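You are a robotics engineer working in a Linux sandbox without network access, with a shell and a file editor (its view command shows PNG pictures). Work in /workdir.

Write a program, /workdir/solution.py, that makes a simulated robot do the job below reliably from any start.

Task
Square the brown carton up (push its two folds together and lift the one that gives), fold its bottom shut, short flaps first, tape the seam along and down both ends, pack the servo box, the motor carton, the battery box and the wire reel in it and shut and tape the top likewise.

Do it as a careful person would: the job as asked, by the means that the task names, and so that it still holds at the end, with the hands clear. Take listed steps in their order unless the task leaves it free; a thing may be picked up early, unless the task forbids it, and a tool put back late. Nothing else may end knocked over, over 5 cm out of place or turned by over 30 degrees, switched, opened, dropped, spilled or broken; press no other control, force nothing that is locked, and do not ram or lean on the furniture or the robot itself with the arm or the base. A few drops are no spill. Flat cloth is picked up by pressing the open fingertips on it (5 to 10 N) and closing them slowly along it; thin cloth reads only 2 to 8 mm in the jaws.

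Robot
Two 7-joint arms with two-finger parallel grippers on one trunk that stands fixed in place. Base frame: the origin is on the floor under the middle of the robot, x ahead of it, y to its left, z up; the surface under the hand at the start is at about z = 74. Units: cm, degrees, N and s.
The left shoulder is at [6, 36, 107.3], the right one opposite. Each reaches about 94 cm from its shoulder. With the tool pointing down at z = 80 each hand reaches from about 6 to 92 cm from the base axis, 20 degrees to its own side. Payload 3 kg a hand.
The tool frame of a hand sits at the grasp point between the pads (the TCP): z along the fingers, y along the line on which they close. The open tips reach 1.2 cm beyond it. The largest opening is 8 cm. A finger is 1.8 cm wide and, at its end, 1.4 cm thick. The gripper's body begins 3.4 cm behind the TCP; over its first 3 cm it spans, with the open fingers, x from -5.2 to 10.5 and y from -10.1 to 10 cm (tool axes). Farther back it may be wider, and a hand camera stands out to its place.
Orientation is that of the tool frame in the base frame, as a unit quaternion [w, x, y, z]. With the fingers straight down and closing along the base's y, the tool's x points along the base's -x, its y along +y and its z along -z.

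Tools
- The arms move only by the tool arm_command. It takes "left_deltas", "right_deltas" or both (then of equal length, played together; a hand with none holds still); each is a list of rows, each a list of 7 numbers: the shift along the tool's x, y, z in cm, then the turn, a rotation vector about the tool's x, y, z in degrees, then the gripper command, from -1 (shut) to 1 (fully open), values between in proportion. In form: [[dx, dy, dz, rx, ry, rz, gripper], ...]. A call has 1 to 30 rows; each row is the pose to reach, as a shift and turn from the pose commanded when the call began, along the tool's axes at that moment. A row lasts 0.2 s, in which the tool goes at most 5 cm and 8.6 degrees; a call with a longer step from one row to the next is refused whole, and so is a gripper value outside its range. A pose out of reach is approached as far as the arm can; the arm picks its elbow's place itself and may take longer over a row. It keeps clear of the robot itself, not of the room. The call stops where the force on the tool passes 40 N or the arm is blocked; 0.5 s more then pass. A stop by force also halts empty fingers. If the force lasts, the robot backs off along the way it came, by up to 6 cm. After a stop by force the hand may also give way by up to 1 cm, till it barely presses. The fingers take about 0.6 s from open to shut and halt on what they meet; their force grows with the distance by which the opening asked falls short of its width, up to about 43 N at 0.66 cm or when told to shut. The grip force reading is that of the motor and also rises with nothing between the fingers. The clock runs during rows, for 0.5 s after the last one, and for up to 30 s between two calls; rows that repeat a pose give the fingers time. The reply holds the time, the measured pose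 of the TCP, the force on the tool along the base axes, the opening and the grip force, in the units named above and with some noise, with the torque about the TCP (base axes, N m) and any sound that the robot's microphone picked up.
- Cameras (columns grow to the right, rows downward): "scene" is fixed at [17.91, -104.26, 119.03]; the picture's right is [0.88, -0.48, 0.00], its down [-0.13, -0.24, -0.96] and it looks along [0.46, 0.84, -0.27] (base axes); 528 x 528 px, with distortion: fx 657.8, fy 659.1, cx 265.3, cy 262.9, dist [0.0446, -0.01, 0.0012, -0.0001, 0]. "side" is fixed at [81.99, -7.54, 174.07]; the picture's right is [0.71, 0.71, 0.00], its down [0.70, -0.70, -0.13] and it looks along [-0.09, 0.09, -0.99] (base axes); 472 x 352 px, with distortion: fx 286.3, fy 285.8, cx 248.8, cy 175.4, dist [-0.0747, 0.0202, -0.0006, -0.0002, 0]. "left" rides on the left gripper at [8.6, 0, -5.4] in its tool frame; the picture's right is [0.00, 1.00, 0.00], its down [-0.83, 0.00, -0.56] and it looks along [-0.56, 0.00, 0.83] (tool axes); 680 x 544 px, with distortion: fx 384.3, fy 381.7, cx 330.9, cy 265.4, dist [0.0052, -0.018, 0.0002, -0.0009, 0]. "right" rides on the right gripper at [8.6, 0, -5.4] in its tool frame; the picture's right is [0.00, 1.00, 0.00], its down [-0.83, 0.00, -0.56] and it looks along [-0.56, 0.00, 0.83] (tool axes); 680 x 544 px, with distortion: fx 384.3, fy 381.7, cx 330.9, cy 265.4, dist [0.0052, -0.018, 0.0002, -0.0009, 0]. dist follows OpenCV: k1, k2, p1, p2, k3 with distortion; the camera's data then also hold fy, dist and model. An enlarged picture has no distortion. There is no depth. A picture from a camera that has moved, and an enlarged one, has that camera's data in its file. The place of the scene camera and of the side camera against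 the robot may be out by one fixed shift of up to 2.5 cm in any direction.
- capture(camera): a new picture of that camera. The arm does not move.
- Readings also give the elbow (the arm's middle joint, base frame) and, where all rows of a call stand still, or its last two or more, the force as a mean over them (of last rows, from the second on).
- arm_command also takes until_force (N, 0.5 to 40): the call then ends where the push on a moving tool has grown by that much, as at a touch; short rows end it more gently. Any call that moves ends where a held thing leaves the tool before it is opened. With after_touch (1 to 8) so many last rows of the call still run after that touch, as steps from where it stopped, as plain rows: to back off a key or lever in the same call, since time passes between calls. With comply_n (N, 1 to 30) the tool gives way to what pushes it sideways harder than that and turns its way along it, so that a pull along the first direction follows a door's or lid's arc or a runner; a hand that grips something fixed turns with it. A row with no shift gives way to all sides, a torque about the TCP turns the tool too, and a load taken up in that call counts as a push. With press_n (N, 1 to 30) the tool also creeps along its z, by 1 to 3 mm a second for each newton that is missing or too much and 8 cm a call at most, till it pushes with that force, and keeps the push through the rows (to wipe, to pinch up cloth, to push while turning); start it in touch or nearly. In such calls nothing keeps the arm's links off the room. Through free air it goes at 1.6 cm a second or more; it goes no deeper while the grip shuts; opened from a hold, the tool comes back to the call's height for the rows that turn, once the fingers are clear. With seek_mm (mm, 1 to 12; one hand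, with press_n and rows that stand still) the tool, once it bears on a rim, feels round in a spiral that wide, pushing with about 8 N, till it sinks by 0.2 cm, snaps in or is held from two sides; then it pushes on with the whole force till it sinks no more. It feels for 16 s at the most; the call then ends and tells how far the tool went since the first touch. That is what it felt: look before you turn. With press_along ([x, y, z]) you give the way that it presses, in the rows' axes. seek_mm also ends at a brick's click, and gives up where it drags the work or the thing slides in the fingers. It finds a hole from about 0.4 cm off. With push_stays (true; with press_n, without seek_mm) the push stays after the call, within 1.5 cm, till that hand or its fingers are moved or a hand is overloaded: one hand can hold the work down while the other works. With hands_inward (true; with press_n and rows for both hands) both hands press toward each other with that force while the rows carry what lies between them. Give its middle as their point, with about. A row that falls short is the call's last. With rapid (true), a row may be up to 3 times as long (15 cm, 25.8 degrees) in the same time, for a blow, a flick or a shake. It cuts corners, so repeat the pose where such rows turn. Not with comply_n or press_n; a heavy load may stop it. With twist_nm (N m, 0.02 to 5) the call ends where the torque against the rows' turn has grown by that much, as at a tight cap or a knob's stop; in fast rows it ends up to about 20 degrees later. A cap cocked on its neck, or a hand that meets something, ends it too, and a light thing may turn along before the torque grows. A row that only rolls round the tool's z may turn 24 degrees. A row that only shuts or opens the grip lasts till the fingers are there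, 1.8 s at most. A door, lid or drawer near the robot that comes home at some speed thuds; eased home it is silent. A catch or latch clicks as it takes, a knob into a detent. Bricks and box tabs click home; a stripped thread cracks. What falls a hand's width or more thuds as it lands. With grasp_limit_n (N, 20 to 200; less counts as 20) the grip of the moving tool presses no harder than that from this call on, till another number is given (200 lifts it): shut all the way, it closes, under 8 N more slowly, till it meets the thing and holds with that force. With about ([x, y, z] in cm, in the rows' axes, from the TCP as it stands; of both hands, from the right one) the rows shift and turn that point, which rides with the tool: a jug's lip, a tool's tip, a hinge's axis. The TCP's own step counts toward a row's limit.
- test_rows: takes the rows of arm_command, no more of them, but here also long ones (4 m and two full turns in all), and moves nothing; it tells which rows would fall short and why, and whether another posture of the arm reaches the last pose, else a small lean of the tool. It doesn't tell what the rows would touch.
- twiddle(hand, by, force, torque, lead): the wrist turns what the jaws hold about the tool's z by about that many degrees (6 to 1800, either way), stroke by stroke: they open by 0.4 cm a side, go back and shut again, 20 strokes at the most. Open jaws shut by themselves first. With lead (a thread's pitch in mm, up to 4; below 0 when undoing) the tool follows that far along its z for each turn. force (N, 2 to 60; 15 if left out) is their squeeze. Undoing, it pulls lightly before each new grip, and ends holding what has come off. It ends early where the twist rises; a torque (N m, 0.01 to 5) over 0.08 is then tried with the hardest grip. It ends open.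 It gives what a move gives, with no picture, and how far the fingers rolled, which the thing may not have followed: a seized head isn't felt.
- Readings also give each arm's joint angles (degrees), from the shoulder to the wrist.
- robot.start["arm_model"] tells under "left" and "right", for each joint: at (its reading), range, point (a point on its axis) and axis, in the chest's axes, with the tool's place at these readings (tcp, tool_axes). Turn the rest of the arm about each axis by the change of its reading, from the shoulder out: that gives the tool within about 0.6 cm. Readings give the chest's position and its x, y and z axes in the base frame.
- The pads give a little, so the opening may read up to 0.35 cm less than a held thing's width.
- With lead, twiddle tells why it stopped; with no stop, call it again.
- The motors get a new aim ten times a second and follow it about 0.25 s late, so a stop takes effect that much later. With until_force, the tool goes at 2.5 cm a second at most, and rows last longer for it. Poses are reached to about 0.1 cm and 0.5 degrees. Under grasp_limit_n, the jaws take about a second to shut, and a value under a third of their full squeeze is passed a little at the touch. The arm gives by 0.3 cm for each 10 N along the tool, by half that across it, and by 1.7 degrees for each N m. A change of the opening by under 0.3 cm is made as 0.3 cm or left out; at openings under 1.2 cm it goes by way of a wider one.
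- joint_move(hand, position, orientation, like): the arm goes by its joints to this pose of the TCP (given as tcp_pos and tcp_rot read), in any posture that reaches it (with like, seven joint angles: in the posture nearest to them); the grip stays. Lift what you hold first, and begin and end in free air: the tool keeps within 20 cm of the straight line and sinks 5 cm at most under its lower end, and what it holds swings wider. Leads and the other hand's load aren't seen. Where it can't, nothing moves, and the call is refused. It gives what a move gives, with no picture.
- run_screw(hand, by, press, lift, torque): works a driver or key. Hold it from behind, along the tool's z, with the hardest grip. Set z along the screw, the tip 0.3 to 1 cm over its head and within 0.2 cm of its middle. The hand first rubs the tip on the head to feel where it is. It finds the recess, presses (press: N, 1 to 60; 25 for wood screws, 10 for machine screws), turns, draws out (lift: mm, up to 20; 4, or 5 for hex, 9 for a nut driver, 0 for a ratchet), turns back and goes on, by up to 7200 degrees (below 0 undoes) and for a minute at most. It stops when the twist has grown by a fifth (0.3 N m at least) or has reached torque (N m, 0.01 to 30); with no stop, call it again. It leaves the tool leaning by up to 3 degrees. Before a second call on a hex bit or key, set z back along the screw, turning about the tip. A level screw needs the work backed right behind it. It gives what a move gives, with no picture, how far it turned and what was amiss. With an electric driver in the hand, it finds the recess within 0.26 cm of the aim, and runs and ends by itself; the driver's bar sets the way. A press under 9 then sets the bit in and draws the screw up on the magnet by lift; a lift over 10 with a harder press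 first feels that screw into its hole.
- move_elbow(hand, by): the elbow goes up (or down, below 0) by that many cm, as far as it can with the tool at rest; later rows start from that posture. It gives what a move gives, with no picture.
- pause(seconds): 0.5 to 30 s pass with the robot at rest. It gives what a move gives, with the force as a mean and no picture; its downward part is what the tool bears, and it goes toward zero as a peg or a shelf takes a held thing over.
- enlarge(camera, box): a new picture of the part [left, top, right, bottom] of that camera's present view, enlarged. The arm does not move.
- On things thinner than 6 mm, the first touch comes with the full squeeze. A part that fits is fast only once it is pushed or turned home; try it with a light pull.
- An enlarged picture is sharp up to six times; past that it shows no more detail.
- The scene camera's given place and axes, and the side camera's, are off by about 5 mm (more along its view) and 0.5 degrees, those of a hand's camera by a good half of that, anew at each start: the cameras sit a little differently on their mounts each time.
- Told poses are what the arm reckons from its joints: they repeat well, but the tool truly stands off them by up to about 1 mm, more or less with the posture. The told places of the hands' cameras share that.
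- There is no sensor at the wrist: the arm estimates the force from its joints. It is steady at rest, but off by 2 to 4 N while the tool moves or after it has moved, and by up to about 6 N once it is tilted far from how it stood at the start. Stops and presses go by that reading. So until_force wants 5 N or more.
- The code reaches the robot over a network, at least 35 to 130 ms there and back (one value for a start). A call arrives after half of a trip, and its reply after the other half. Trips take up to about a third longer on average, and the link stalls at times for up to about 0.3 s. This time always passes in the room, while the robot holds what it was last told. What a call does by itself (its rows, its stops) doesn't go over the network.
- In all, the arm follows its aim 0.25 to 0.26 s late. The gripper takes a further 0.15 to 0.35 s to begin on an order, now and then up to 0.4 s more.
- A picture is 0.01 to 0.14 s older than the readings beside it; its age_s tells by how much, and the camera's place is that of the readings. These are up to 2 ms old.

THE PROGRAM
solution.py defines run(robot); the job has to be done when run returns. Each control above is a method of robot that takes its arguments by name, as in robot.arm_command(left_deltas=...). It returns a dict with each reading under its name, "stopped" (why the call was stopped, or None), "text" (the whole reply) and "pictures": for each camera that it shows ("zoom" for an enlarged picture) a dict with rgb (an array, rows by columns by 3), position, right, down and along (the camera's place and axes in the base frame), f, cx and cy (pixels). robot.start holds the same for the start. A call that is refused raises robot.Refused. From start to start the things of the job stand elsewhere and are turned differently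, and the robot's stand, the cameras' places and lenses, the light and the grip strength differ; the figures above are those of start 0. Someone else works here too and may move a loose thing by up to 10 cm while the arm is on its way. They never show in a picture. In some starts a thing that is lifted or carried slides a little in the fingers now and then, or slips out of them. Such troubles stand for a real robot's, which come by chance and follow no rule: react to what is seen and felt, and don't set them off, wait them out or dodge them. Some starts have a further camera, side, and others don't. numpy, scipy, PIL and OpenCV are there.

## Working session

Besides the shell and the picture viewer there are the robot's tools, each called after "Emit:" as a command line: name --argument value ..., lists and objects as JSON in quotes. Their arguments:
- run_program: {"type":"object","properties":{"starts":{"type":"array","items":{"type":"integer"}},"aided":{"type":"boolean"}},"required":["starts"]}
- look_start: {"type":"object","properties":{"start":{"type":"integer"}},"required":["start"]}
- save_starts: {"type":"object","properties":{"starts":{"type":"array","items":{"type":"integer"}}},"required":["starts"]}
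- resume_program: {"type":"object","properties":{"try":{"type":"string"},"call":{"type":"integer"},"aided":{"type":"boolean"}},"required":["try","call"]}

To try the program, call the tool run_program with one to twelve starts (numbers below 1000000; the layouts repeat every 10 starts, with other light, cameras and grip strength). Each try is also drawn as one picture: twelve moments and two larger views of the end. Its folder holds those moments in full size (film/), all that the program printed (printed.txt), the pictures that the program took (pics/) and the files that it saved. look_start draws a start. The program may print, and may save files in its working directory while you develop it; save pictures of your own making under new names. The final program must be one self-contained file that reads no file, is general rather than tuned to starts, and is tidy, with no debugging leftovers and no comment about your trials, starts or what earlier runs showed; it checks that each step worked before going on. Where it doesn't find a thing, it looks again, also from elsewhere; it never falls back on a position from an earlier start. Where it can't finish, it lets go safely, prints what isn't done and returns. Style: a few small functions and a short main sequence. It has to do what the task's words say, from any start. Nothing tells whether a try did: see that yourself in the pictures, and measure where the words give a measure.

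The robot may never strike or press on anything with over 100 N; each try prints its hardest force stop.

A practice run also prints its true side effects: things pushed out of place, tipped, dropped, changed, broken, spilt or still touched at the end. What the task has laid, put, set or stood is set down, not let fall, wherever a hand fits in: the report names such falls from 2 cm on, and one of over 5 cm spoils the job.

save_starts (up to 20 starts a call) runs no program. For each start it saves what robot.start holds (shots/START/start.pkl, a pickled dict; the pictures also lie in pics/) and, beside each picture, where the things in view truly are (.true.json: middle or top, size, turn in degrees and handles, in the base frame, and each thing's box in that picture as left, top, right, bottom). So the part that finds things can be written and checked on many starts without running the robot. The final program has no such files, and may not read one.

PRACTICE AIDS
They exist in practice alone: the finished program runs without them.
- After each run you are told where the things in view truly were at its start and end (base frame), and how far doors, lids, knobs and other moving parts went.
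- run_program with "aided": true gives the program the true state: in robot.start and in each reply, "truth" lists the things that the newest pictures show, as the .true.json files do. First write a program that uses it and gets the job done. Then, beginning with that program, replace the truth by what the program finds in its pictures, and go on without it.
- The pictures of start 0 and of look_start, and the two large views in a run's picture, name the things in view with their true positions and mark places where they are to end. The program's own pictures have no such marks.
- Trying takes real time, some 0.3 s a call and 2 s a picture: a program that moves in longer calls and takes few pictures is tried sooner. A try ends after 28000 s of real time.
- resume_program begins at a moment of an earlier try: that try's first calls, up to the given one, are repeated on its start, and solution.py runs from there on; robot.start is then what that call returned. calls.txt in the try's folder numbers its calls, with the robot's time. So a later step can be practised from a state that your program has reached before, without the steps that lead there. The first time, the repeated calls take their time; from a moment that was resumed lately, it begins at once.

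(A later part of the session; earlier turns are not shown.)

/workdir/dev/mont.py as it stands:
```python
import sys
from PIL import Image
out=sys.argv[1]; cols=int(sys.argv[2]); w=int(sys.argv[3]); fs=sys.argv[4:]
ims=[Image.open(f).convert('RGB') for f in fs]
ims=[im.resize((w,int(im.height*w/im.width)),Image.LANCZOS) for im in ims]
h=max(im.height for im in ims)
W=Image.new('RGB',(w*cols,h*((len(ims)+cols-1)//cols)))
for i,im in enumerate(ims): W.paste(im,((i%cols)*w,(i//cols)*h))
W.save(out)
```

View /workdir/tmp/m.jpg

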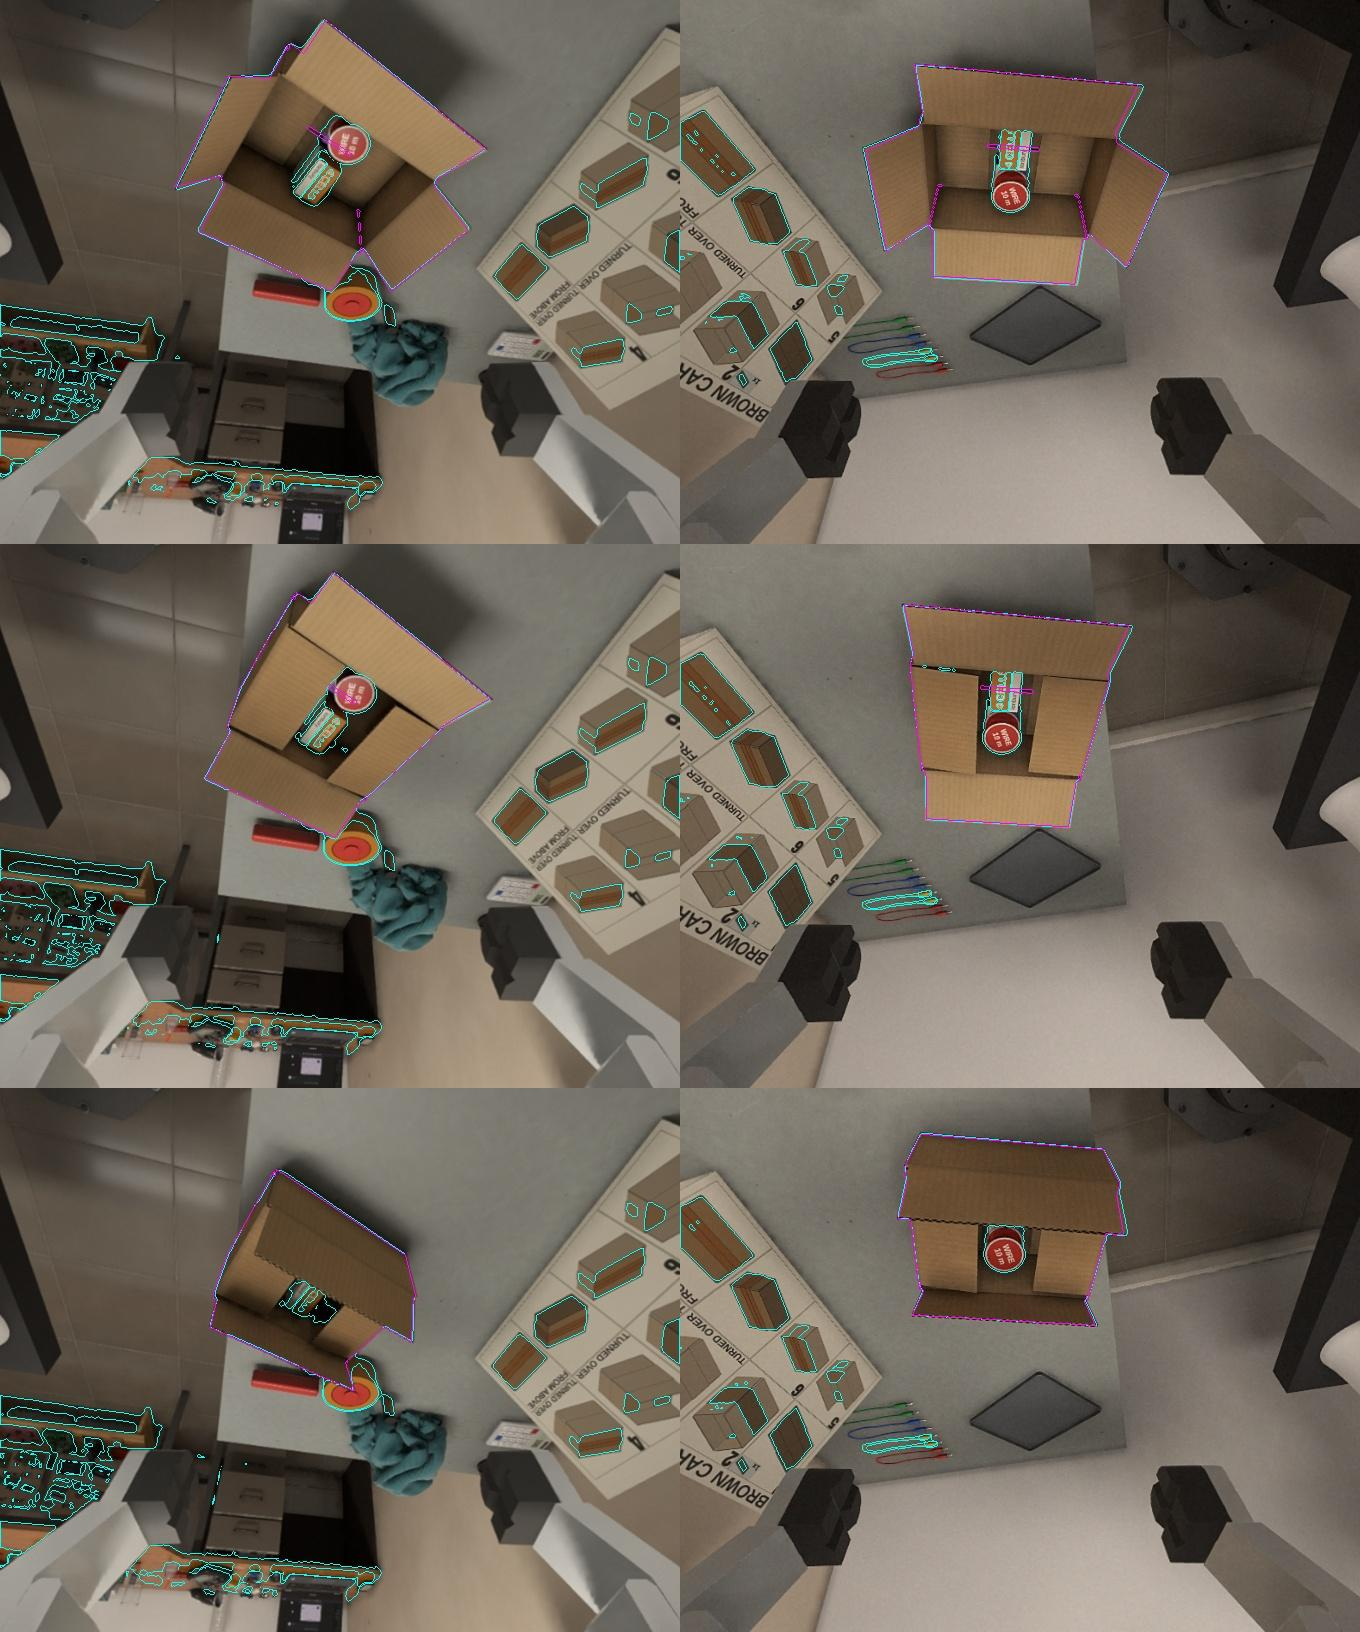

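```bash
cd /workdir && cat > tmp/tr.py <<'E'
import pickle,sys,numpy as np
L=pickle.load(open(f'runs/{sys.argv[1]}/log.pkl','rb'))
a,b=int(sys.argv[2]),int(sys.argv[3])
pat=sys.argv[4] if len(sys.argv)>4 else ''
for i in range(a,b):
    n,k,r=L[i]
    if isinstance(r,dict) and r.get('truth') and k.get('camera')=='scene':
        print(i,k,r.get('time_s'))
        for t in r['truth']:
            if pat in t['name']: print('   ',{k:v for k,v in t.items() if k not in('box','boxes')})
E
python3 tmp/tr.py 048_start55 330 372 flap | cut -c1-220; grep -n "fold_longs\|fold_shorts" runs/048_start53/detail.txt | tail -16
```

```text
333 {'camera': 'scene'} None
    {'name': 'brown carton back top flap', 'centre': [59.7, -14.1, 85.8], 'handles': [[58.7, -16.7, 87.0]], 'moves': 'turns', 'axis': [-0.94, 0.35, 0.0], 'pivot': [60.9, -10.8, 84.3], 'now': -66.4, 'shut_open': [90.0, 0.
    {'name': 'brown carton front top flap', 'centre': [67.4, 6.9, 85.8], 'handles': [[68.4, 9.5, 86.9]], 'moves': 'turns', 'axis': [0.94, -0.35, 0.0], 'pivot': [66.2, 3.6, 84.3], 'now': -67.2, 'shut_open': [90.0, 0.0]}
    {'name': 'brown carton left top flap', 'centre': [51.2, 0.9, 87.2], 'handles': [[49.7, 1.5, 89.7]], 'moves': 'turns', 'axis': [0.34, 0.94, 0.0], 'pivot': [53.1, 0.3, 83.9], 'now': -31.4, 'shut_open': [90.0, 0.0]}
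    {'name': 'brown carton right top flap', 'centre': [76.3, -8.3, 86.8], 'handles': [[78.1, -9.0, 89.1]], 'moves': 'turns', 'axis': [-0.34, -0.94, 0.0], 'pivot': [74.0, -7.5, 83.9], 'now': -39.8, 'shut_open': [90.0, 0.0
336 {'camera': 'scene'} None
    {'name': 'brown carton back top flap', 'centre': [59.7, -14.1, 85.8], 'handles': [[58.7, -16.7, 87.0]], 'moves': 'turns', 'axis': [-0.94, 0.35, 0.0], 'pivot': [60.9, -10.8, 84.3], 'now': -66.4, 'shut_open': [90.0, 0.
    {'name': 'brown carton front top flap', 'centre': [67.4, 6.9, 85.8], 'handles': [[68.4, 9.5, 86.9]], 'moves': 'turns', 'axis': [0.94, -0.35, 0.0], 'pivot': [66.2, 3.6, 84.3], 'now': -67.2, 'shut_open': [90.0, 0.0]}
    {'name': 'brown carton left top flap', 'centre': [51.2, 0.9, 87.2], 'handles': [[49.7, 1.5, 89.7]], 'moves': 'turns', 'axis': [0.34, 0.94, 0.0], 'pivot': [53.1, 0.3, 83.9], 'now': -31.4, 'shut_open': [90.0, 0.0]}
    {'name': 'brown carton right top flap', 'centre': [76.3, -8.3, 86.8], 'handles': [[78.1, -9.0, 89.1]], 'moves': 'turns', 'axis': [-0.34, -0.94, 0.0], 'pivot': [74.0, -7.5, 83.9], 'now': -39.8, 'shut_open': [90.0, 0.0
346 {'camera': 'scene'} None
    {'name': 'brown carton back top flap', 'centre': [60.6, -14.5, 85.8], 'handles': [[59.7, -17.0, 87.0]], 'moves': 'turns', 'axis': [-0.94, 0.35, 0.0], 'pivot': [61.9, -11.2, 84.3], 'now': -66.4, 'shut_open': [90.0, 0.
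    {'name': 'brown carton front top flap', 'centre': [68.4, 6.5, 85.8], 'handles': [[69.4, 9.1, 86.9]], 'moves': 'turns', 'axis': [0.94, -0.35, 0.0], 'pivot': [67.2, 3.2, 84.3], 'now': -67.2, 'shut_open': [90.0, 0.0]}
    {'name': 'brown carton left top flap', 'centre': [57.6, -1.4, 83.7], 'handles': [[60.4, -2.4, 83.6]], 'moves': 'turns', 'axis': [0.35, 0.94, 0.0], 'pivot': [54.0, -0.1, 83.9], 'now': 92.6, 'shut_open': [90.0, 0.0]}
    {'name': 'brown carton right top flap', 'centre': [71.5, -6.6, 84.4], 'handles': [[68.7, -5.5, 84.8]], 'moves': 'turns', 'axis': [-0.35, -0.94, 0.0], 'pivot': [75.0, -7.9, 83.9], 'now': 82.2, 'shut_open': [90.0, 0.0]
349 {'camera': 'scene'} None
    {'name': 'brown carton back top flap', 'centre': [60.6, -14.5, 85.8], 'handles': [[59.7, -17.0, 87.0]], 'moves': 'turns', 'axis': [-0.94, 0.35, 0.0], 'pivot': [61.9, -11.2, 84.3], 'now': -66.4, 'shut_open': [90.0, 0.
    {'name': 'brown carton front top flap', 'centre': [68.4, 6.5, 85.8], 'handles': [[69.4, 9.1, 86.9]], 'moves': 'turns', 'axis': [0.94, -0.35, 0.0], 'pivot': [67.2, 3.2, 84.3], 'now': -67.2, 'shut_open': [90.0, 0.0]}
    {'name': 'brown carton left top flap', 'centre': [57.6, -1.4, 83.7], 'handles': [[60.4, -2.4, 83.6]], 'moves': 'turns', 'axis': [0.35, 0.94, 0.0], 'pivot': [54.0, -0.1, 83.9], 'now': 92.6, 'shut_open': [90.0, 0.0]}
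    {'name': 'brown carton right top flap', 'centre': [71.5, -6.6, 84.4], 'handles': [[68.7, -5.5, 84.8]], 'moves': 'turns', 'axis': [-0.35, -0.94, 0.0], 'pivot': [75.0, -7.9, 83.9], 'now': 82.2, 'shut_open': [90.0, 0.0]
369 {'camera': 'scene'} None
    {'name': 'brown carton back top flap', 'centre': [60.8, -14.4, 88.0], 'handles': [[61.0, -13.8, 90.9]], 'moves': 'turns', 'axis': [-0.94, 0.34, 0.0], 'pivot': [60.5, -15.3, 84.3], 'now': 13.7, 'shut_open': [90.0, 0.0
    {'name': 'brown carton front top flap', 'centre': [65.3, -1.7, 88.0], 'handles': [[65.1, -2.4, 90.9]], 'moves': 'turns', 'axis': [0.94, -0.34, 0.0], 'pivot': [65.7, -0.8, 84.3], 'now': 14.2, 'shut_open': [90.0, 0.0]}
    {'name': 'brown carton right top flap', 'centre': [70.0, -10.6, 84.4], 'handles': [[67.2, -9.6, 84.8]], 'moves': 'turns', 'axis': [-0.33, -0.94, 0.0], 'pivot': [73.6, -11.9, 83.9], 'now': 82.1, 'shut_open': [90.0, 0.
    {'name': 'brown carton left top flap', 'centre': [56.2, -5.5, 83.8], 'handles': [[59.0, -6.5, 83.6]], 'moves': 'turns', 'axis': [0.33, 0.94, 0.0], 'pivot': [52.6, -4.2, 83.9], 'now': 92.4, 'shut_open': [90.0, 0.0]}
103:  #109 t183 fold_longs:604 pause l[65.4  0.7 93.3] F[3 1 9] g4.99 r[63.2 -5.3 93.3] F[-2 -2  8] g4.99
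104:  #110 t186 fold_longs:605  l[ 69.4  11.6 106.1] F[ 1 -2  0] g4.99 r[ 59.1 -16.2 106.1] F[0 2 0] g4.99
337:  #356 t568 fold_shorts:560  l[46.1  4.6 88.1] F[ 1 -1  1] g2.63 r[ 82.1 -10.1  88.3] F[1 0 2] g1.98
338:  #357 t573 fold_shorts:561  l[52.1  2.1 81.4] F[ 4 -4  5] g7.98 r[76.2 -7.5 81.3] F[-3  2  2] g7.96
339:  #358 t579 fold_shorts:562 pause l[52.1  2.1 81.4] F[ 3 -3  5] g7.98 r[76.2 -7.5 81.3] F[-2  2  2] g7.93
340:  #359 t582 fold_shorts:563  l[53.4  1.6 96.3] F[0 0 0] g7.93 r[74.9 -7.  96.3] F[-1  0 -1] g7.9
347:  #369 t592 fold_longs:601  l[70.1 11.5 84.3] F[0 0 1] g4.89 r[ 58.2 -17.   84.3] F[0 1 0] g4.99
348:  #370 t594 fold_longs:603  l[68.2  7.  90.2] F[1 0 0] g4.89 r[ 59.9 -13.   89.8] F[-1 -3  0] g4.99
349:  #371 t596 fold_longs:603  l[66.4  2.6 90.5] F[1 1 0] g4.89 r[ 59.9 -13.   89.8] F[-1 -3  0] g5.02
350:  #372 t597 fold_longs:603  l[65.7  0.9 88.4] F[1 0 4] g4.89 r[ 59.5 -14.   88.9] F[-1 -1  0] g4.99
351:  #373 t599 fold_longs:603  l[65.4  0.2 86.5] F[-2  0  6] g4.89 r[ 59.  -15.2  87.9] F[-1  1  0] g4.99
352:  #374 t600 fold_longs:603  l[65.4  0.2 85.9] F[ 0  0 11] g4.89 r[ 59.  -15.3  87.9] F[-1  1  0] g4.99
353:  #375 t603 fold_longs:603  l[65.4  0.2 85.9] F[ 0  0 11] g4.89 r[62.8 -6.  87.8] F[-3  2  6] g5.02
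354:  #376 t605 fold_longs:603  l[65.4  0.2 85.9] F[ 1 -2  6] g4.89 r[63.  -5.6 86. ] F[-4  1  6] g5.02
355:  #377 t613 fold_longs:604 pause l[65.4  0.2 85.9] F[ 2 -2  6] g4.89 r[63.  -5.6 85.9] F[-4  2  6] g5.02
356:  #378 t616 fold_longs:605  l[69.8 11.  98.8] F[ 1  0 -1] g4.89 r[ 58.4 -16.4  98.7] F[0 0 0] g4.99
```

```bash
cd /workdir; for r in 047_start46 047_start49 048_start49 048_start51 048_start54 048_start57; do echo "=== $r"; grep -n -B2 -A1 "left the\|slipp\|slid\|thud" runs/$r/detail.txt | cut -c1-330; grep -v "^  \|^==\|^CONTR\|^TOP\|^OFFS" runs/$r/detail.txt | cut -c1-150; done
```

```text
=== 047_start46
108-  fit26 gun [ 1.63 -0.16 -1.4 ] overlap 0.944 (0.1s)
109-   HELD red tape gun true [-3.42  1.81 -0.03] seen [-1.97  1.85 -0.24] guess [-3.6   1.85 -0.  ] tilt 0
110:  #121 t200 tape:721  r[ 79.1 -40.1  85.5] F[0 0 0] g0.0 G19 stopped=stopped in row 5 (right hand): the held thing left the tool; the commanded pose is now the measured one TEXT: ['stopped in row 5 (right hand): the held thing left the tool; the commanded pose is now the measured one']
111:tape the bottom: stopped in row 5 (right hand): the held thing left the tool; the commanded pose is now the measured one
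112-  #122 t201 withdraw:801  l[ 59.8  11.6 121.3] F[ 0 -1  0] g7.99
--
483-   MOVED red tape gun [ 86.  -14.7 100.8] -> [50.6 -0.4 99.5] -21.0 90
484-   HELD red tape gun true [-3.6   1.66  0.07] seen [-1.93  1.85 -0.22] guess [-3.6   1.85 -0.  ] tilt 90
485:  #510 t810 tape:729  r[ 69.6 -39.4 100. ] F[-3  2 -4] g0.0 G18 stopped=stopped in row 24 (right hand): the held thing left the tool; the commanded pose is now the measured one heard=thud TEXT: ['stopped in row 24 (right hand): the held thing left the tool; the commanded pose is now the measured one']
486:tape the top: stopped in row 24 (right hand): the held thing left the tool; the commanded pose is now the measured one
487-  #511 t811 withdraw:801  l[71.9 12.7 96.1] F[-1 -1  0] g7.99
tape the bottom: stopped in row 5 (right hand): the held thing left the tool; the commanded pose is now the measured one
pack the servo box: the way to the servo box is blocked
tape the top: stopped in row 6 (left hand): the arm was blocked (forearm on something outside); the commanded pose is now the measured one
tape the top: stopped in row 24 (right hand): the held thing left the tool; the commanded pose is now the measured one
tape the top: the tape gun is not found
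tape the top: the tape gun is not found
tape the top: the tape gun is not found
Not done: tape the top
=== 047_start49
square the carton up: stopped in row 20 (left hand): the arm was blocked (forearm on something outside); the commanded pose is now the measured one
tape the bottom: the gun does not sit in the fingers
tape the bottom: the gun does not sit in the fingers
tape the bottom: the gun does not sit in the fingers
pack the battery box: stopped in row 17 (left hand): the arm was blocked; the commanded pose is now the measured one
tape the top: stopped in row 5 (left hand): the arm was blocked (forearm on something outside); the commanded pose is now the measured one
Done: the carton is packed and taped.
=== 048_start49
352-  #376 t612 take_gun:726  r[ 64.8 -44.5  76.9] F[-2  1  3] g2.19 G45
353-  #377 t615 tape:741  r[ 62.7 -44.4  90.9] F[ 1 -1 -6] g2.19 G44
354:  #378 t619 tape:743  r[ 64. -38. 108.] F[0 4 1] g0.0 G31 stopped=stopped in row 18 (right hand): the held thing left the tool; the commanded pose is now the measured one TEXT: ['stopped in row 18 (right hand): the held thing left the tool; the commanded pose is now the measured one']
355-  #379 t625 tape:747  r[ 64.8 -44.5  79.9] F[ 0 -1  1] g0.0 G30
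--
357-  #381 t628 tape:749  r[ 64.8 -44.5  76.7] F[0 0 0] g5.92
358-  #382 t629 tape:750  r[ 64.7 -44.5  91.9] F[0 0 0] g5.92
359:tape the top: stopped in row 18 (right hand): the held thing left the tool; the commanded pose is now the measured one
360-  #383 t630 withdraw:816  l[ 59.8  11.7 121.3] F[ 1 -1 -1] g8.0
tape the top: stopped in row 18 (right hand): the held thing left the tool; the commanded pose is now the measured one
tape the top: stopped in row 19 (right hand): the force on the tool passed its limit at 40 N (the readings are from after the stop); the commanded pos
tape the top: the way to the gun's handle is blocked
tape the top: the way to the gun's handle is blocked
tape the top: the way to the gun's handle is blocked
Not done: tape the top
=== 048_start51
251-  #267 t425 take_part:772  l[76.  25.3 77.1] F[ 2  0 -2] g6.17
252-  #268 t427 take_part:773  l[76.  25.3 77.1] F[ 1 -1 -1] g3.91 G18
253:  #269 t429 pack:799  l[70.6 23.7 91.3] F[ 2  0 -1] g2.23 stopped=stopped in row 6 (left hand): the held thing left the tool; the commanded pose is now the measured one TEXT: ['stopped in row 6 (left hand): the held thing left the tool; the commanded pose is now the measured one']
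254:pack the motor carton: stopped in row 6 (left hand): the held thing left the tool; the commanded pose is now the measured one
255-  #270 t430 withdraw:816  l[70.7 23.7 91.3] F[ 1  0 -1] g4.2
--
388-  #416 t676 take_gun:725  r[ 67.1 -38.   76.9] F[0 0 1] g6.0
389-  #417 t677 take_gun:726  r[ 67.1 -38.   76.9] F[-1  0  4] g2.18 G39
390:  #418 t679 tape:741  r[ 65.3 -38.   89.5] F[1 1 0] g0.0 G27 stopped=stopped in row 8 (right hand): the held thing left the tool; the commanded pose is now the measured one TEXT: ['stopped in row 8 (right hand): the held thing left the tool; the commanded pose is now the measured one']
391:tape the top: stopped in row 8 (right hand): the held thing left the tool; the commanded pose is now the measured one
392-  #419 t679 withdraw:816  l[ 59.8  11.6 121.3] F[2 1 0] g7.99
pack the motor carton: stopped in row 6 (left hand): the held thing left the tool; the commanded pose is now the measured one
tape the top: stopped in row 8 (right hand): the held thing left the tool; the commanded pose is now the measured one
Done: the carton is packed and taped.
=== 048_start54
pack the motor carton: the motor carton is not in the fingers
Done: the carton is packed and taped.
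=== 048_start57
pack the servo box: the servo box has been moved
pack the servo box: the way to the servo box is blocked
pack the servo box: the way to the servo box is blocked
Done: the carton is packed and taped.
```

```bash
cd /workdir && sed -n 104,135p runs/047_start46/detail.txt | cut -c1-200; echo ....; sed -n 350,400p runs/048_start49/detail.txt | cut -c1-200; echo ....; sed -n 384,408p runs/048_start51/detail.txt | cut -c1-200
```

```text
  #115 t193 take_gun:706  r[ 80.3 -40.   83.8] F[ 0  0 -1] g5.98
  fit25 gun [-0.42  0.05] overlap 0.921 (0.1s)
  #117 t197 take_gun:708  r[ 80.3 -40.   76.9] F[0 0 1] g5.98
  #118 t198 take_gun:709  r[ 80.3 -40.   76.9] F[0 1 1] g2.21 G24
  fit26 gun [ 1.63 -0.16 -1.4 ] overlap 0.944 (0.1s)
   HELD red tape gun true [-3.42  1.81 -0.03] seen [-1.97  1.85 -0.24] guess [-3.6   1.85 -0.  ] tilt 0
  #121 t200 tape:721  r[ 79.1 -40.1  85.5] F[0 0 0] g0.0 G19 stopped=stopped in row 5 (right hand): the held thing left the tool; the commanded pose is now the measured one TEXT: ['stopped in row 5 (r
tape the bottom: stopped in row 5 (right hand): the held thing left the tool; the commanded pose is now the measured one
  #122 t201 withdraw:801  l[ 59.8  11.6 121.3] F[ 0 -1  0] g7.99
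  #123 t202 withdraw:802  l[ 59.7  12.  123.3] F[0 0 1] g7.99
  #124 t204 withdraw:804 joint_move l[ 56.  30. 116.] F[ 1  0 -1] g7.99
  #125 t205 withdraw:801  r[ 79.1 -40.1  85.5] F[-1 -1 -1] g2.01
  #126 t208 withdraw:802  r[ 79. -40. 110.] F[ 0  1 -1] g2.01
  #127 t211 withdraw:804 joint_move r[ 56. -30. 116.] F[ 0 -2  0] g2.01
  #128 t213 rest:311  l[ 59.8  11.8 121.3] F[0 0 1] g7.99 r[ 59.8 -23.6 121.2] F[-1 -1 -2] g7.99
  #129 t215 rest:313 joint_move l[ 59.8  11.6 121.3] F[-1  0  1] g7.99
  #130 t216 rest:313 joint_move r[ 59.8 -23.6 121.3] F[-1  0 -2] g7.99
  fit27 card [64.49 -5.76 69.4  90.09 91.15 53.6  50.84] overlap 0.954 (0.7s)
   ERR standing [ 0.03 -0.19  0.  ] yaw -0.2 true corner 89.0
  #134 t218 find_thing:365  r[ 72.8 -34.6 114.2] F[ 0  0 -1] g7.99
  fit28 gun [ 82.15 -40.22 -18.6 ] overlap 0.939 (0.1s)
  #136 t220 find_thing:365  r[ 82.2 -35.9 101.3] F[ 1 -2 -1] g7.99
  fit29 gun [ 82.09 -40.12 -18.65] overlap 0.947 (0.1s)
   MOVED red tape gun [ 84.1 -39.3  76.9] -> [ 81.8 -40.1  76.9] -18.0 0
   ERR tape gun [0.28 0.08 0.  ] yaw -0.7
  #139 t224 take_gun:706  r[ 78.1 -40.7  84. ] F[0 1 0] g5.98
  fit30 gun [-0.45 -0.01] overlap 0.923 (0.1s)
  #141 t228 take_gun:708  r[ 78.1 -40.7  76.9] F[ 0 -1  0] g5.98
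  #142 t229 take_gun:709  r[ 78.1 -40.7  76.9] F[ 0 -1  2] g2.21 G24
  fit31 gun [ 1.65 -0.23 -2.45] overlap 0.946 (0.1s)
   HELD red tape gun true [-3.33  1.76 -0.03] seen [-1.94  1.85 -0.38] guess [-3.6   1.85 -0.  ] tilt 0
  #145 t231 tape:721  r[ 76.  -40.7  90.8] F[ 0  0 -5] g2.21 G24
....
  fit64 gun [-0.37  0.07] overlap 0.922 (0.1s)
  #375 t611 take_gun:725  r[ 64.8 -44.5  76.9] F[0 0 1] g6.0
  #376 t612 take_gun:726  r[ 64.8 -44.5  76.9] F[-2  1  3] g2.19 G45
  #377 t615 tape:741  r[ 62.7 -44.4  90.9] F[ 1 -1 -6] g2.19 G44
  #378 t619 tape:743  r[ 64. -38. 108.] F[0 4 1] g0.0 G31 stopped=stopped in row 18 (right hand): the held thing left the tool; the commanded pose is now the measured one TEXT: ['stopped in row 18 (ri
  #379 t625 tape:747  r[ 64.8 -44.5  79.9] F[ 0 -1  1] g0.0 G30
  #380 t627 tape:748  r[ 64.8 -44.5  76.7] F[0 0 1] g0.0 G30
  #381 t628 tape:749  r[ 64.8 -44.5  76.7] F[0 0 0] g5.92
  #382 t629 tape:750  r[ 64.7 -44.5  91.9] F[0 0 0] g5.92
tape the top: stopped in row 18 (right hand): the held thing left the tool; the commanded pose is now the measured one
  #383 t630 withdraw:816  l[ 59.8  11.7 121.3] F[ 1 -1 -1] g8.0
  #384 t631 withdraw:817  l[ 59.6  12.  123.2] F[2 0 1] g8.0
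  #385 t633 withdraw:819 joint_move l[ 56.1  30.  116. ] F[-1 -1  0] g8.0
  #386 t634 withdraw:816  r[ 64.8 -44.4  91.9] F[1 2 2] g7.93
  #387 t637 withdraw:817  r[ 64.7 -44.5 109.9] F[0 1 0] g7.93
  #388 t639 withdraw:819 joint_move r[ 56.  -30.  116.1] F[0 0 2] g7.93
  #389 t641 rest:317  l[ 59.8  11.6 121.3] F[ 1 -1  0] g8.0 r[ 59.8 -23.5 121.3] F[0 1 2] g7.93
  #390 t642 rest:319 joint_move l[ 59.8  11.6 121.3] F[ 1 -1  0] g8.0
  #391 t644 rest:319 joint_move r[ 59.8 -23.6 121.3] F[0 1 1] g7.93
  fit65 card [63.66 -5.42 70.17 91.17 85.35 44.73 43.65] overlap 0.947 (0.5s)
  #395 t646 find_thing:371  r[ 72.9 -34.6 114.2] F[0 0 2] g7.93
  fit66 gun [  69.9   -20.94 -161.13] overlap 0.901 (0.1s)
  #397 t648 find_thing:371  r[ 71.1 -16.7 101.1] F[0 1 2] g7.93
  fit67 gun [  69.93  -20.84 -160.85] overlap 0.956 (0.2s)
   MOVED red tape gun [ 68.6 -43.1  76.9] -> [ 69.9 -20.7  76.9] -161.0 0
   ERR tape gun [0.01 0.15 0.  ] yaw 0.1
  #400 t653 take_gun:723  r[ 73.  -17.7  85.8] F[-3 -1  6] g6.03 stopped=stopped in row 19 (right hand): the force on the tool passed its limit at 40 N (the readings are from after the stop); the comm
tape the top: stopped in row 19 (right hand): the force on the tool passed its limit at 40 N (the readings are from after the stop); the commanded pose is now the measured one
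  #401 t654 withdraw:816  l[ 59.7  11.6 121.3] F[ 0 -2 -1] g8.0
  #402 t655 withdraw:817  l[ 59.6  12.  123.3] F[ 1 -1 -1] g8.0
  #403 t656 withdraw:819 joint_move l[ 56.  30. 116.] F[ 1 -2  0] g8.0
  #404 t658 withdraw:816  r[ 73.1 -17.8  86. ] F[-1 -1  5] g7.98
  #405 t661 withdraw:817  r[ 72.8 -17.5 109.8] F[-1  1  0] g8.0
  #406 t665 withdraw:819 joint_move r[ 56. -30. 116.] F[1 2 2] g8.0
  #407 t668 rest:317  l[ 59.8  11.6 121.2] F[ 0  2 -1] g8.0 r[ 59.8 -23.6 121.3] F[2 1 1] g8.0
  #408 t669 rest:319 joint_move l[ 59.8  11.6 121.2] F[ 0  1 -1] g8.0
  #409 t670 rest:319 joint_move r[ 59.8 -23.6 121.2] F[1 1 2] g8.0
  fit68 card [63.42 -4.53 72.4  91.12 92.34 44.05 43.59] overlap 0.947 (0.7s)
   MOVED servo box [65.2 -1.7 76.1] -> [64.8 -0.8 76. ] -108.0 0
   MOVED motor carton [62.7 -8.9 75.8] -> [62.5 -8.  75.8] 72.0 0
   MOVED battery box [62.5 -9.2 78.9] -> [62.4 -8.3 78.9] 72.0 0
   MOVED wire reel [65.3 -2.1 79.4] -> [64.9 -1.2 79.3] 165.0 0
  #413 t673 find_thing:371  r[ 73.  -34.5 114. ] F[ 1  0 -1] g8.0
  fit69 gun [  69.88  -21.09 -161.48] overlap 0.901 (0.2s)
  #415 t675 find_thing:371  r[ 71.  -16.8 101.2] F[2 0 1] g8.0
  fit70 gun [  69.98  -20.9  -160.97] overlap 0.956 (0.1s)
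   ERR tape gun [-0.04  0.12  0.  ] yaw 1.0
  #418 t680 take_gun:723  r[ 73.1 -17.7  85.6] F[-3  0 30] g6.01
  fit71 gun [0.3  0.06] overlap 0.930 (0.1s)
  #420 t681 take_gun:725  r[ 73.4 -17.8  85.8] F[-2 -1  9] g5.98 stopped=stopped in row 1 (right hand): the force on the tool passed its limit at 45 N (the readings are from after the stop); the comma
tape the top: the way to the gun's handle is blocked
....
   MOVED red tape gun [ 50.1  -0.8 106.9] -> [ 70.6 -36.   76.9] 4.0 0
   ERR tape gun [-0.03  0.13  0.  ] yaw -0.3
  #414 t672 take_gun:723  r[ 67.1 -38.   83.9] F[0 1 1] g6.0
  fit70 gun [0.18 0.1 ] overlap 0.931 (0.1s)
  #416 t676 take_gun:725  r[ 67.1 -38.   76.9] F[0 0 1] g6.0
  #417 t677 take_gun:726  r[ 67.1 -38.   76.9] F[-1  0  4] g2.18 G39
  #418 t679 tape:741  r[ 65.3 -38.   89.5] F[1 1 0] g0.0 G27 stopped=stopped in row 8 (right hand): the held thing left the tool; the commanded pose is now the measured one TEXT: ['stopped in row 8 (r
tape the top: stopped in row 8 (right hand): the held thing left the tool; the commanded pose is now the measured one
  #419 t679 withdraw:816  l[ 59.8  11.6 121.3] F[2 1 0] g7.99
  #420 t680 withdraw:817  l[ 59.6  12.  123.2] F[ 3  1 -1] g7.99
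  #421 t682 withdraw:819 joint_move l[ 56.  30. 116.] F[ 2  2 -1] g7.99
  #422 t683 withdraw:816  r[ 65.3 -38.   89.5] F[1 1 0] g1.99
  #423 t686 withdraw:817  r[ 65.2 -38.  110.1] F[ 0 -1 -1] g1.99
  #424 t688 withdraw:819 joint_move r[ 56. -30. 116.] F[ 1 -1  0] g1.99
  #425 t690 rest:317  l[ 59.8  11.8 121.3] F[ 2  1 -3] g7.99 r[ 59.8 -23.6 121.3] F[-1  0  1] g7.97
  #426 t692 rest:319 joint_move l[ 59.8  11.6 121.3] F[ 2  0 -2] g7.99
  #427 t693 rest:319 joint_move r[ 59.8 -23.7 121.3] F[-3  1  0] g7.97
  fit71 card [63.93 -5.72 68.77 91.61 87.47 44.59 43.96] overlap 0.957 (1.0s)
  #431 t696 find_thing:371  r[ 72.9 -34.6 114.1] F[-1 -1  0] g7.97
  fit72 gun [ 67.88 -39.68   4.41] overlap 0.918 (0.1s)
  #433 t698 find_thing:371  r[ 69.  -35.4 101.2] F[1 1 1] g7.97
  fit73 gun [ 67.89 -39.56   4.63] overlap 0.953 (0.1s)
   MOVED red tape gun [ 70.6 -36.   76.9] -> [ 68.  -39.6  76.9] 5.0 0
   ERR tape gun [-0.1   0.05  0.  ] yaw -0.4
  #436 t701 take_gun:723  r[ 64.5 -41.7  83.9] F[-1  0  0] g5.98
```

```bash
cd /workdir && grep -n -A32 "== pack the motor" runs/048_start54/detail.txt | cut -c1-200; echo ....; grep -n -A62 "== pack the servo" runs/048_start57/detail.txt | cut -c1-200
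```

```text
242:== pack the motor carton
243-  fit42 card [ 64.44  -1.14  69.93  90.89 -35.8  -71.17 -69.16] overlap 0.949 (0.6s)
244-  #260 t430 find_thing:371  l[ 74.9  28.6 113. ] F[-1 -3  0] g7.97
245-  fit43 green [  69.71   29.84 -101.31] overlap 0.887 (0.1s)
246-  #262 t432 find_thing:371  l[71.  24.9 90.2] F[ 0 -4  1] g7.97
247-  fit44 green [  69.7    29.64 -102.27] overlap 0.967 (0.1s)
248-   ERR motor carton [-0.14 -0.03  0.  ] yaw -0.3
249-  #265 t433 take_part:769 joint_move l[71.1 24.9 90.2] F[-1 -2  0] g7.97
250-  #266 t435 take_part:770  l[69.7 29.6 82.1] F[ 1 -3  1] g6.18
251-  fit45 green [-0.03 -0.05] overlap 0.908 (0.1s)
252-  #268 t438 take_part:772  l[69.7 29.6 77. ] F[ 0 -5  1] g6.18
253-  #269 t441 take_part:773  l[69.7 29.6 77.1] F[ 0 -4  1] g0.06
254-pack the motor carton: the motor carton is not in the fingers
255-  #270 t442 withdraw:816  l[69.7 29.6 77.1] F[ 0 -4  1] g2.06
256-  #271 t446 withdraw:817  l[ 69.6  29.  110. ] F[-2 -2  0] g2.06
257-  #272 t448 withdraw:819 joint_move l[ 56.  30. 116.] F[-1 -2 -1] g2.06
258-  #273 t449 withdraw:816  r[ 59.8 -18.8 121.3] F[2 0 1] g7.98
259-  #274 t450 withdraw:817  r[ 59.7 -19.2 123.2] F[2 1 1] g7.98
260-  #275 t452 withdraw:819 joint_move r[ 56.  -30.1 116. ] F[-1  1  2] g7.98
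261-  #276 t453 rest:317  l[ 59.7  16.4 121.3] F[-2 -3  1] g8.0 r[ 59.8 -18.8 121.2] F[ 0 -2 -1] g7.98
262-  #277 t454 rest:319 joint_move l[ 59.7  16.4 121.3] F[ 0 -4  0] g8.0
263-  #278 t455 rest:319 joint_move r[ 59.8 -18.8 121.3] F[ 1 -1  1] g7.98
264-  fit46 card [ 64.41  -1.1   69.62  91.88 -36.03 -71.27 -69.31] overlap 0.949 (0.6s)
265-   MOVED motor carton [69.7 29.5 75.9] -> [78.3 31.7 75.9] -107.0 0
266-  #282 t458 find_thing:371  l[ 74.9  28.6 113.2] F[-2 -3 -1] g8.0
267-  fit47 green [  78.4    31.89 -107.65] overlap 0.893 (0.1s)
268-  #284 t460 find_thing:371  l[79.7 26.9 90.1] F[-1 -4  0] g8.0
269-  fit48 green [  78.21   31.83 -107.76] overlap 0.968 (0.1s)
270-   ERR motor carton [-0.1  -0.13  0.  ] yaw -0.8
271-  #287 t462 take_part:769 joint_move l[79.7 27.  90.1] F[-1 -3  0] g8.0
272-  #288 t464 take_part:770  l[78.2 31.8 82.1] F[ 0 -5  2] g6.21
273-  fit49 green [-0.04 -0.07] overlap 0.827 (0.1s)
274-  #290 t467 take_part:772  l[78.2 31.9 77.1] F[-2 -4  1] g6.21
....
218:== pack the servo box
219-  fit37 card [ 64.48  -6.01  69.23  91.59 -36.13 -66.83 -66.63] overlap 0.976 (0.6s)
220-  #235 t383 find_thing:371  l[ 74.9  28.6 113.4] F[ 0 -1  2] g8.0
221-  fit38 blue [  66.81   36.65 -105.44] overlap 0.869 (0.1s)
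222-  #237 t385 find_thing:371  l[68.1 31.7 90.4] F[ 1 -1  1] g8.0
223-  fit39 blue [  66.84   36.67 -104.47] overlap 0.958 (0.1s)
224-   ERR servo box [ 0.05 -0.05  0.  ] yaw -0.5
225-  #240 t387 take_part:769 joint_move l[68.1 31.7 90.4] F[0 0 2] g8.0
226-  #241 t389 take_part:770  l[66.8 36.6 82.5] F[ 1 -1  0] g6.6
227-  fit40 blue [5.83 0.91] overlap 0.891 (0.1s)
228-pack the servo box: the servo box has been moved
229-  #243 t390 withdraw:816  l[66.8 36.6 82.5] F[ 0 -1  0] g8.0
230-  #244 t394 withdraw:817  l[ 66.8  36.3 110. ] F[ 0 -1  0] g8.0
231-  #245 t396 withdraw:819 joint_move l[ 56.  30. 116.] F[0 0 0] g8.0
232-  #246 t397 withdraw:816  r[ 59.8 -23.6 121.2] F[-1 -1 -2] g8.0
233-  #247 t398 withdraw:817  r[ 59.7 -24.  123.3] F[ 0 -1 -3] g8.0
234-  #248 t399 withdraw:819 joint_move r[ 56. -30. 116.] F[0 0 2] g8.0
235-  #249 t402 rest:317  l[ 59.8  11.6 121.3] F[-1 -1 -1] g8.0 r[ 59.8 -23.6 121.2] F[ 0 -1  1] g8.0
236-  #250 t403 rest:319 joint_move l[ 59.8  11.6 121.3] F[-1 -1 -1] g8.0
237-  #251 t405 rest:319 joint_move r[ 59.8 -23.6 121.2] F[-2 -2  0] g8.0
238-  fit41 card [ 64.47  -6.01  69.12  91.72 -36.25 -66.24 -66.57] overlap 0.975 (0.9s)
239-   MOVED servo box [66.9 36.7 76.1] -> [72.7 37.6 76.1] 76.0 0
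240-  #255 t408 find_thing:371  l[ 74.9  28.7 113.3] F[ 0 -2  0] g8.0
241-  fit42 blue [  72.64   37.52 -104.57] overlap 0.833 (0.1s)
242-  #257 t410 find_thing:371  l[73.9 32.6 90.4] F[-1 -2 -1] g8.0
243-  fit43 blue [  72.59   37.63 -104.51] overlap 0.940 (0.1s)
244-   ERR servo box [ 0.   -0.11  0.  ] yaw -0.5
245-  #260 t412 take_part:769 joint_move l[73.9 32.6 90.4] F[ 0 -1  0] g8.0
246-  #261 t414 take_part:770  l[72.5 37.7 82.5] F[0 0 0] g6.6
247-  fit44 blue [0.03 0.  ] overlap 0.918 (0.1s)
248-  #263 t417 take_part:772  l[72.6 37.7 78.9] F[ 0 -1  1] g6.6 stopped=stopped in row 2 (left hand): the force on the tool changed by as much as was asked; the commanded pose now lies on the row's 
249-pack the servo box: the way to the servo box is blocked
250-  #264 t418 withdraw:816  l[72.6 37.6 78.9] F[1 1 3] g8.0
251-  #265 t422 withdraw:817  l[ 72.6  37.2 110. ] F[ 0 -1  0] g8.0
252-  #266 t424 withdraw:819 joint_move l[ 56.  30. 116.] F[ 0 -2 -1] g8.0
253-  #267 t425 withdraw:816  r[ 59.8 -23.6 121.2] F[ 0 -3  0] g8.0
254-  #268 t426 withdraw:817  r[ 59.6 -24.  123.2] F[-1  0 -1] g8.0
255-  #269 t428 withdraw:819 joint_move r[ 56. -30. 116.] F[ 0 -2 -1] g8.0
256-  #270 t429 rest:317  l[ 59.8  11.6 121.3] F[-1 -1  0] g8.0 r[ 59.7 -23.6 121.3] F[ 1 -2  0] g8.0
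257-  #271 t430 rest:319 joint_move l[ 59.7  11.6 121.3] F[-1  0 -2] g8.0
258-  #272 t431 rest:319 joint_move r[ 59.8 -23.6 121.2] F[ 0 -1  0] g8.0
259-  fit45 card [ 64.47  -5.96  69.22  91.7  -36.03 -66.75 -66.76] overlap 0.975 (0.6s)
260-  #276 t434 find_thing:371  l[ 74.9  28.6 113.4] F[ 0 -2  1] g8.0
261-  fit46 blue [  72.64   37.55 -104.14] overlap 0.853 (0.1s)
262-  #278 t436 find_thing:371  l[73.9 32.6 90.4] F[0 0 2] g8.0
263-  fit47 blue [  72.59   37.58 -104.25] overlap 0.933 (0.1s)
264-   ERR servo box [ 0.05 -0.1   0.  ] yaw -0.2
265-  #281 t438 take_part:769 joint_move l[73.9 32.6 90.4] F[ 0 -1  0] g8.0
266-  #282 t440 take_part:770  l[72.6 37.6 82.5] F[ 1 -1  0] g6.6
267-  fit48 blue [-0.01  0.06] overlap 0.892 (0.0s)
268-  #284 t443 take_part:772  l[72.6 37.6 78.9] F[0 0 2] g6.58 stopped=stopped in row 2 (left hand): the force on the tool changed by as much as was asked; the commanded pose now lies on the row's li
269-pack the servo box: the way to the servo box is blocked
270-  #285 t444 withdraw:816  l[72.6 37.6 78.9] F[0 0 3] g7.98
271-  #286 t448 withdraw:817  l[ 72.6  37.3 110. ] F[ 1 -2  1] g7.98
272-  #287 t450 withdraw:819 joint_move l[ 55.9  30.  116. ] F[-2  0 -1] g7.98
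273-  #288 t451 withdraw:816  r[ 59.7 -23.6 121.3] F[-1 -2  0] g8.0
274-  #289 t452 withdraw:817  r[ 59.6 -24.1 123.2] F[ 0 -1 -2] g8.0
275-  #290 t453 withdraw:819 joint_move r[ 56. -30. 116.] F[0 0 1] g8.0
276-  #291 t456 rest:317  l[ 59.8  11.7 121.3] F[-1  0 -1] g7.98 r[ 59.8 -23.6 121.2] F[-2 -2  0] g8.0
277-  #292 t458 rest:319 joint_move l[ 59.8  11.7 121.3] F[-1  0 -1] g7.98
278-  #293 t459 rest:319 joint_move r[ 59.8 -23.6 121.3] F[ 0  0 -2] g8.0
279-  fit49 card [ 64.47  -5.97  69.26  91.51 -35.94 -66.61 -67.12] overlap 0.975 (0.9s)
280-  #297 t462 find_thing:371  l[ 74.9  28.7 113.3] F[ 1 -1  0] g7.98
```

```bash
cd /workdir && sed -n 280,300p runs/048_start57/detail.txt | cut -c1-200; python3 dev/mont.py tmp/m.jpg 3 520 runs/048_start57/fit043.jpg runs/048_start57/fit044.jpg runs/048_start57/fit052.jpg runs/048_start49/fit066.jpg runs/048_start49/fit067.jpg runs/048_start49/fit071.jpg; ls runs/047_start46/fit0[789]*
```

```text
  #297 t462 find_thing:371  l[ 74.9  28.7 113.3] F[ 1 -1  0] g7.98
  fit50 blue [  72.67   37.55 -105.05] overlap 0.860 (0.1s)
  #299 t464 find_thing:371  l[73.9 32.7 90.4] F[ 0 -1  1] g7.98
  fit51 blue [  72.62   37.58 -104.51] overlap 0.942 (0.1s)
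   ERR servo box [ 0.04 -0.07  0.  ] yaw -0.5
  #302 t466 take_part:769 joint_move l[74.  32.7 90.4] F[ 0 -1  2] g7.98
  #303 t468 take_part:770  l[72.6 37.6 82.6] F[1 0 0] g6.58
  fit52 blue [-0.01  0.05] overlap 0.840 (0.0s)
  #305 t471 take_part:772  l[72.6 37.6 77.5] F[-1  0  0] g6.58
  #306 t472 take_part:773  l[72.6 37.6 77.5] F[-1  0  0] g4.36 G19
  #307 t477 pack:799  l[65.  -4.4 96.5] F[ 1  0 -1] g4.36 G19
  #308 t483 pack:800  l[65.8 -2.6 82.5] F[ 0 -1  1] g4.36 G20
   MOVED servo box [72.7 37.6 76.1] -> [65.9 -2.3 80.7] 69.0 10
   HELD servo box [-0.36  0.04  1.75] yaw 69.0 tilt 10
  #310 t486 set_down:781  l[65.7 -2.6 78.3] F[ 0 -1  0] g4.36 G19 stopped=stopped in row 2 (left hand): the force on the tool changed by as much as was asked; the commanded pose now lies on the row's 
  #311 t487 set_down:782  l[65.7 -2.6 78.3] F[ 0 -1  0] g5.88
  #312 t490 pack:805  l[65.  -4.5 96.5] F[ 1 -1  0] g5.88
  #313 t492 rest:317  l[ 59.7  11.6 121.2] F[ 1  0 -1] g7.96 r[ 59.8 -23.6 121.3] F[-1 -2  0] g8.0
  #314 t493 rest:319 joint_move l[ 59.8  11.7 121.3] F[ 0 -1 -1] g7.96
  #315 t494 rest:319 joint_move r[ 59.8 -23.6 121.3] F[-1 -1 -1] g8.0
  fit53 card [ 64.55  -5.97  69.27  91.68 -35.67 -66.78 -67.04] overlap 0.956 (0.6s)
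runs/047_start46/fit070.jpg
runs/047_start46/fit071.jpg
runs/047_start46/fit072.jpg
runs/047_start46/fit073.jpg
runs/047_start46/fit074.jpg
runs/047_start46/fit075.jpg
runs/047_start46/fit076.jpg
runs/047_start46/fit077.jpg
runs/047_start46/fit078.jpg
runs/047_start46/fit079.jpg
runs/047_start46/fit080.jpg
runs/047_start46/fit081.jpg
runs/047_start46/fit082.jpg
runs/047_start46/fit083.jpg
runs/047_start46/fit084.jpg
runs/047_start46/fit085.jpg
runs/047_start46/fit086.jpg
runs/047_start46/fit087.jpg
runs/047_start46/fit088.jpg
runs/047_start46/fit089.jpg
runs/047_start46/fit090.jpg
runs/047_start46/fit091.jpg
runs/047_start46/fit092.jpg
runs/047_start46/fit093.jpg
runs/047_start46/fit094.jpg
runs/047_start46/fit095.jpg
runs/047_start46/fit096.jpg
runs/047_start46/fit097.jpg
runs/047_start46/fit098.jpg
runs/047_start46/fit099.jpg
```

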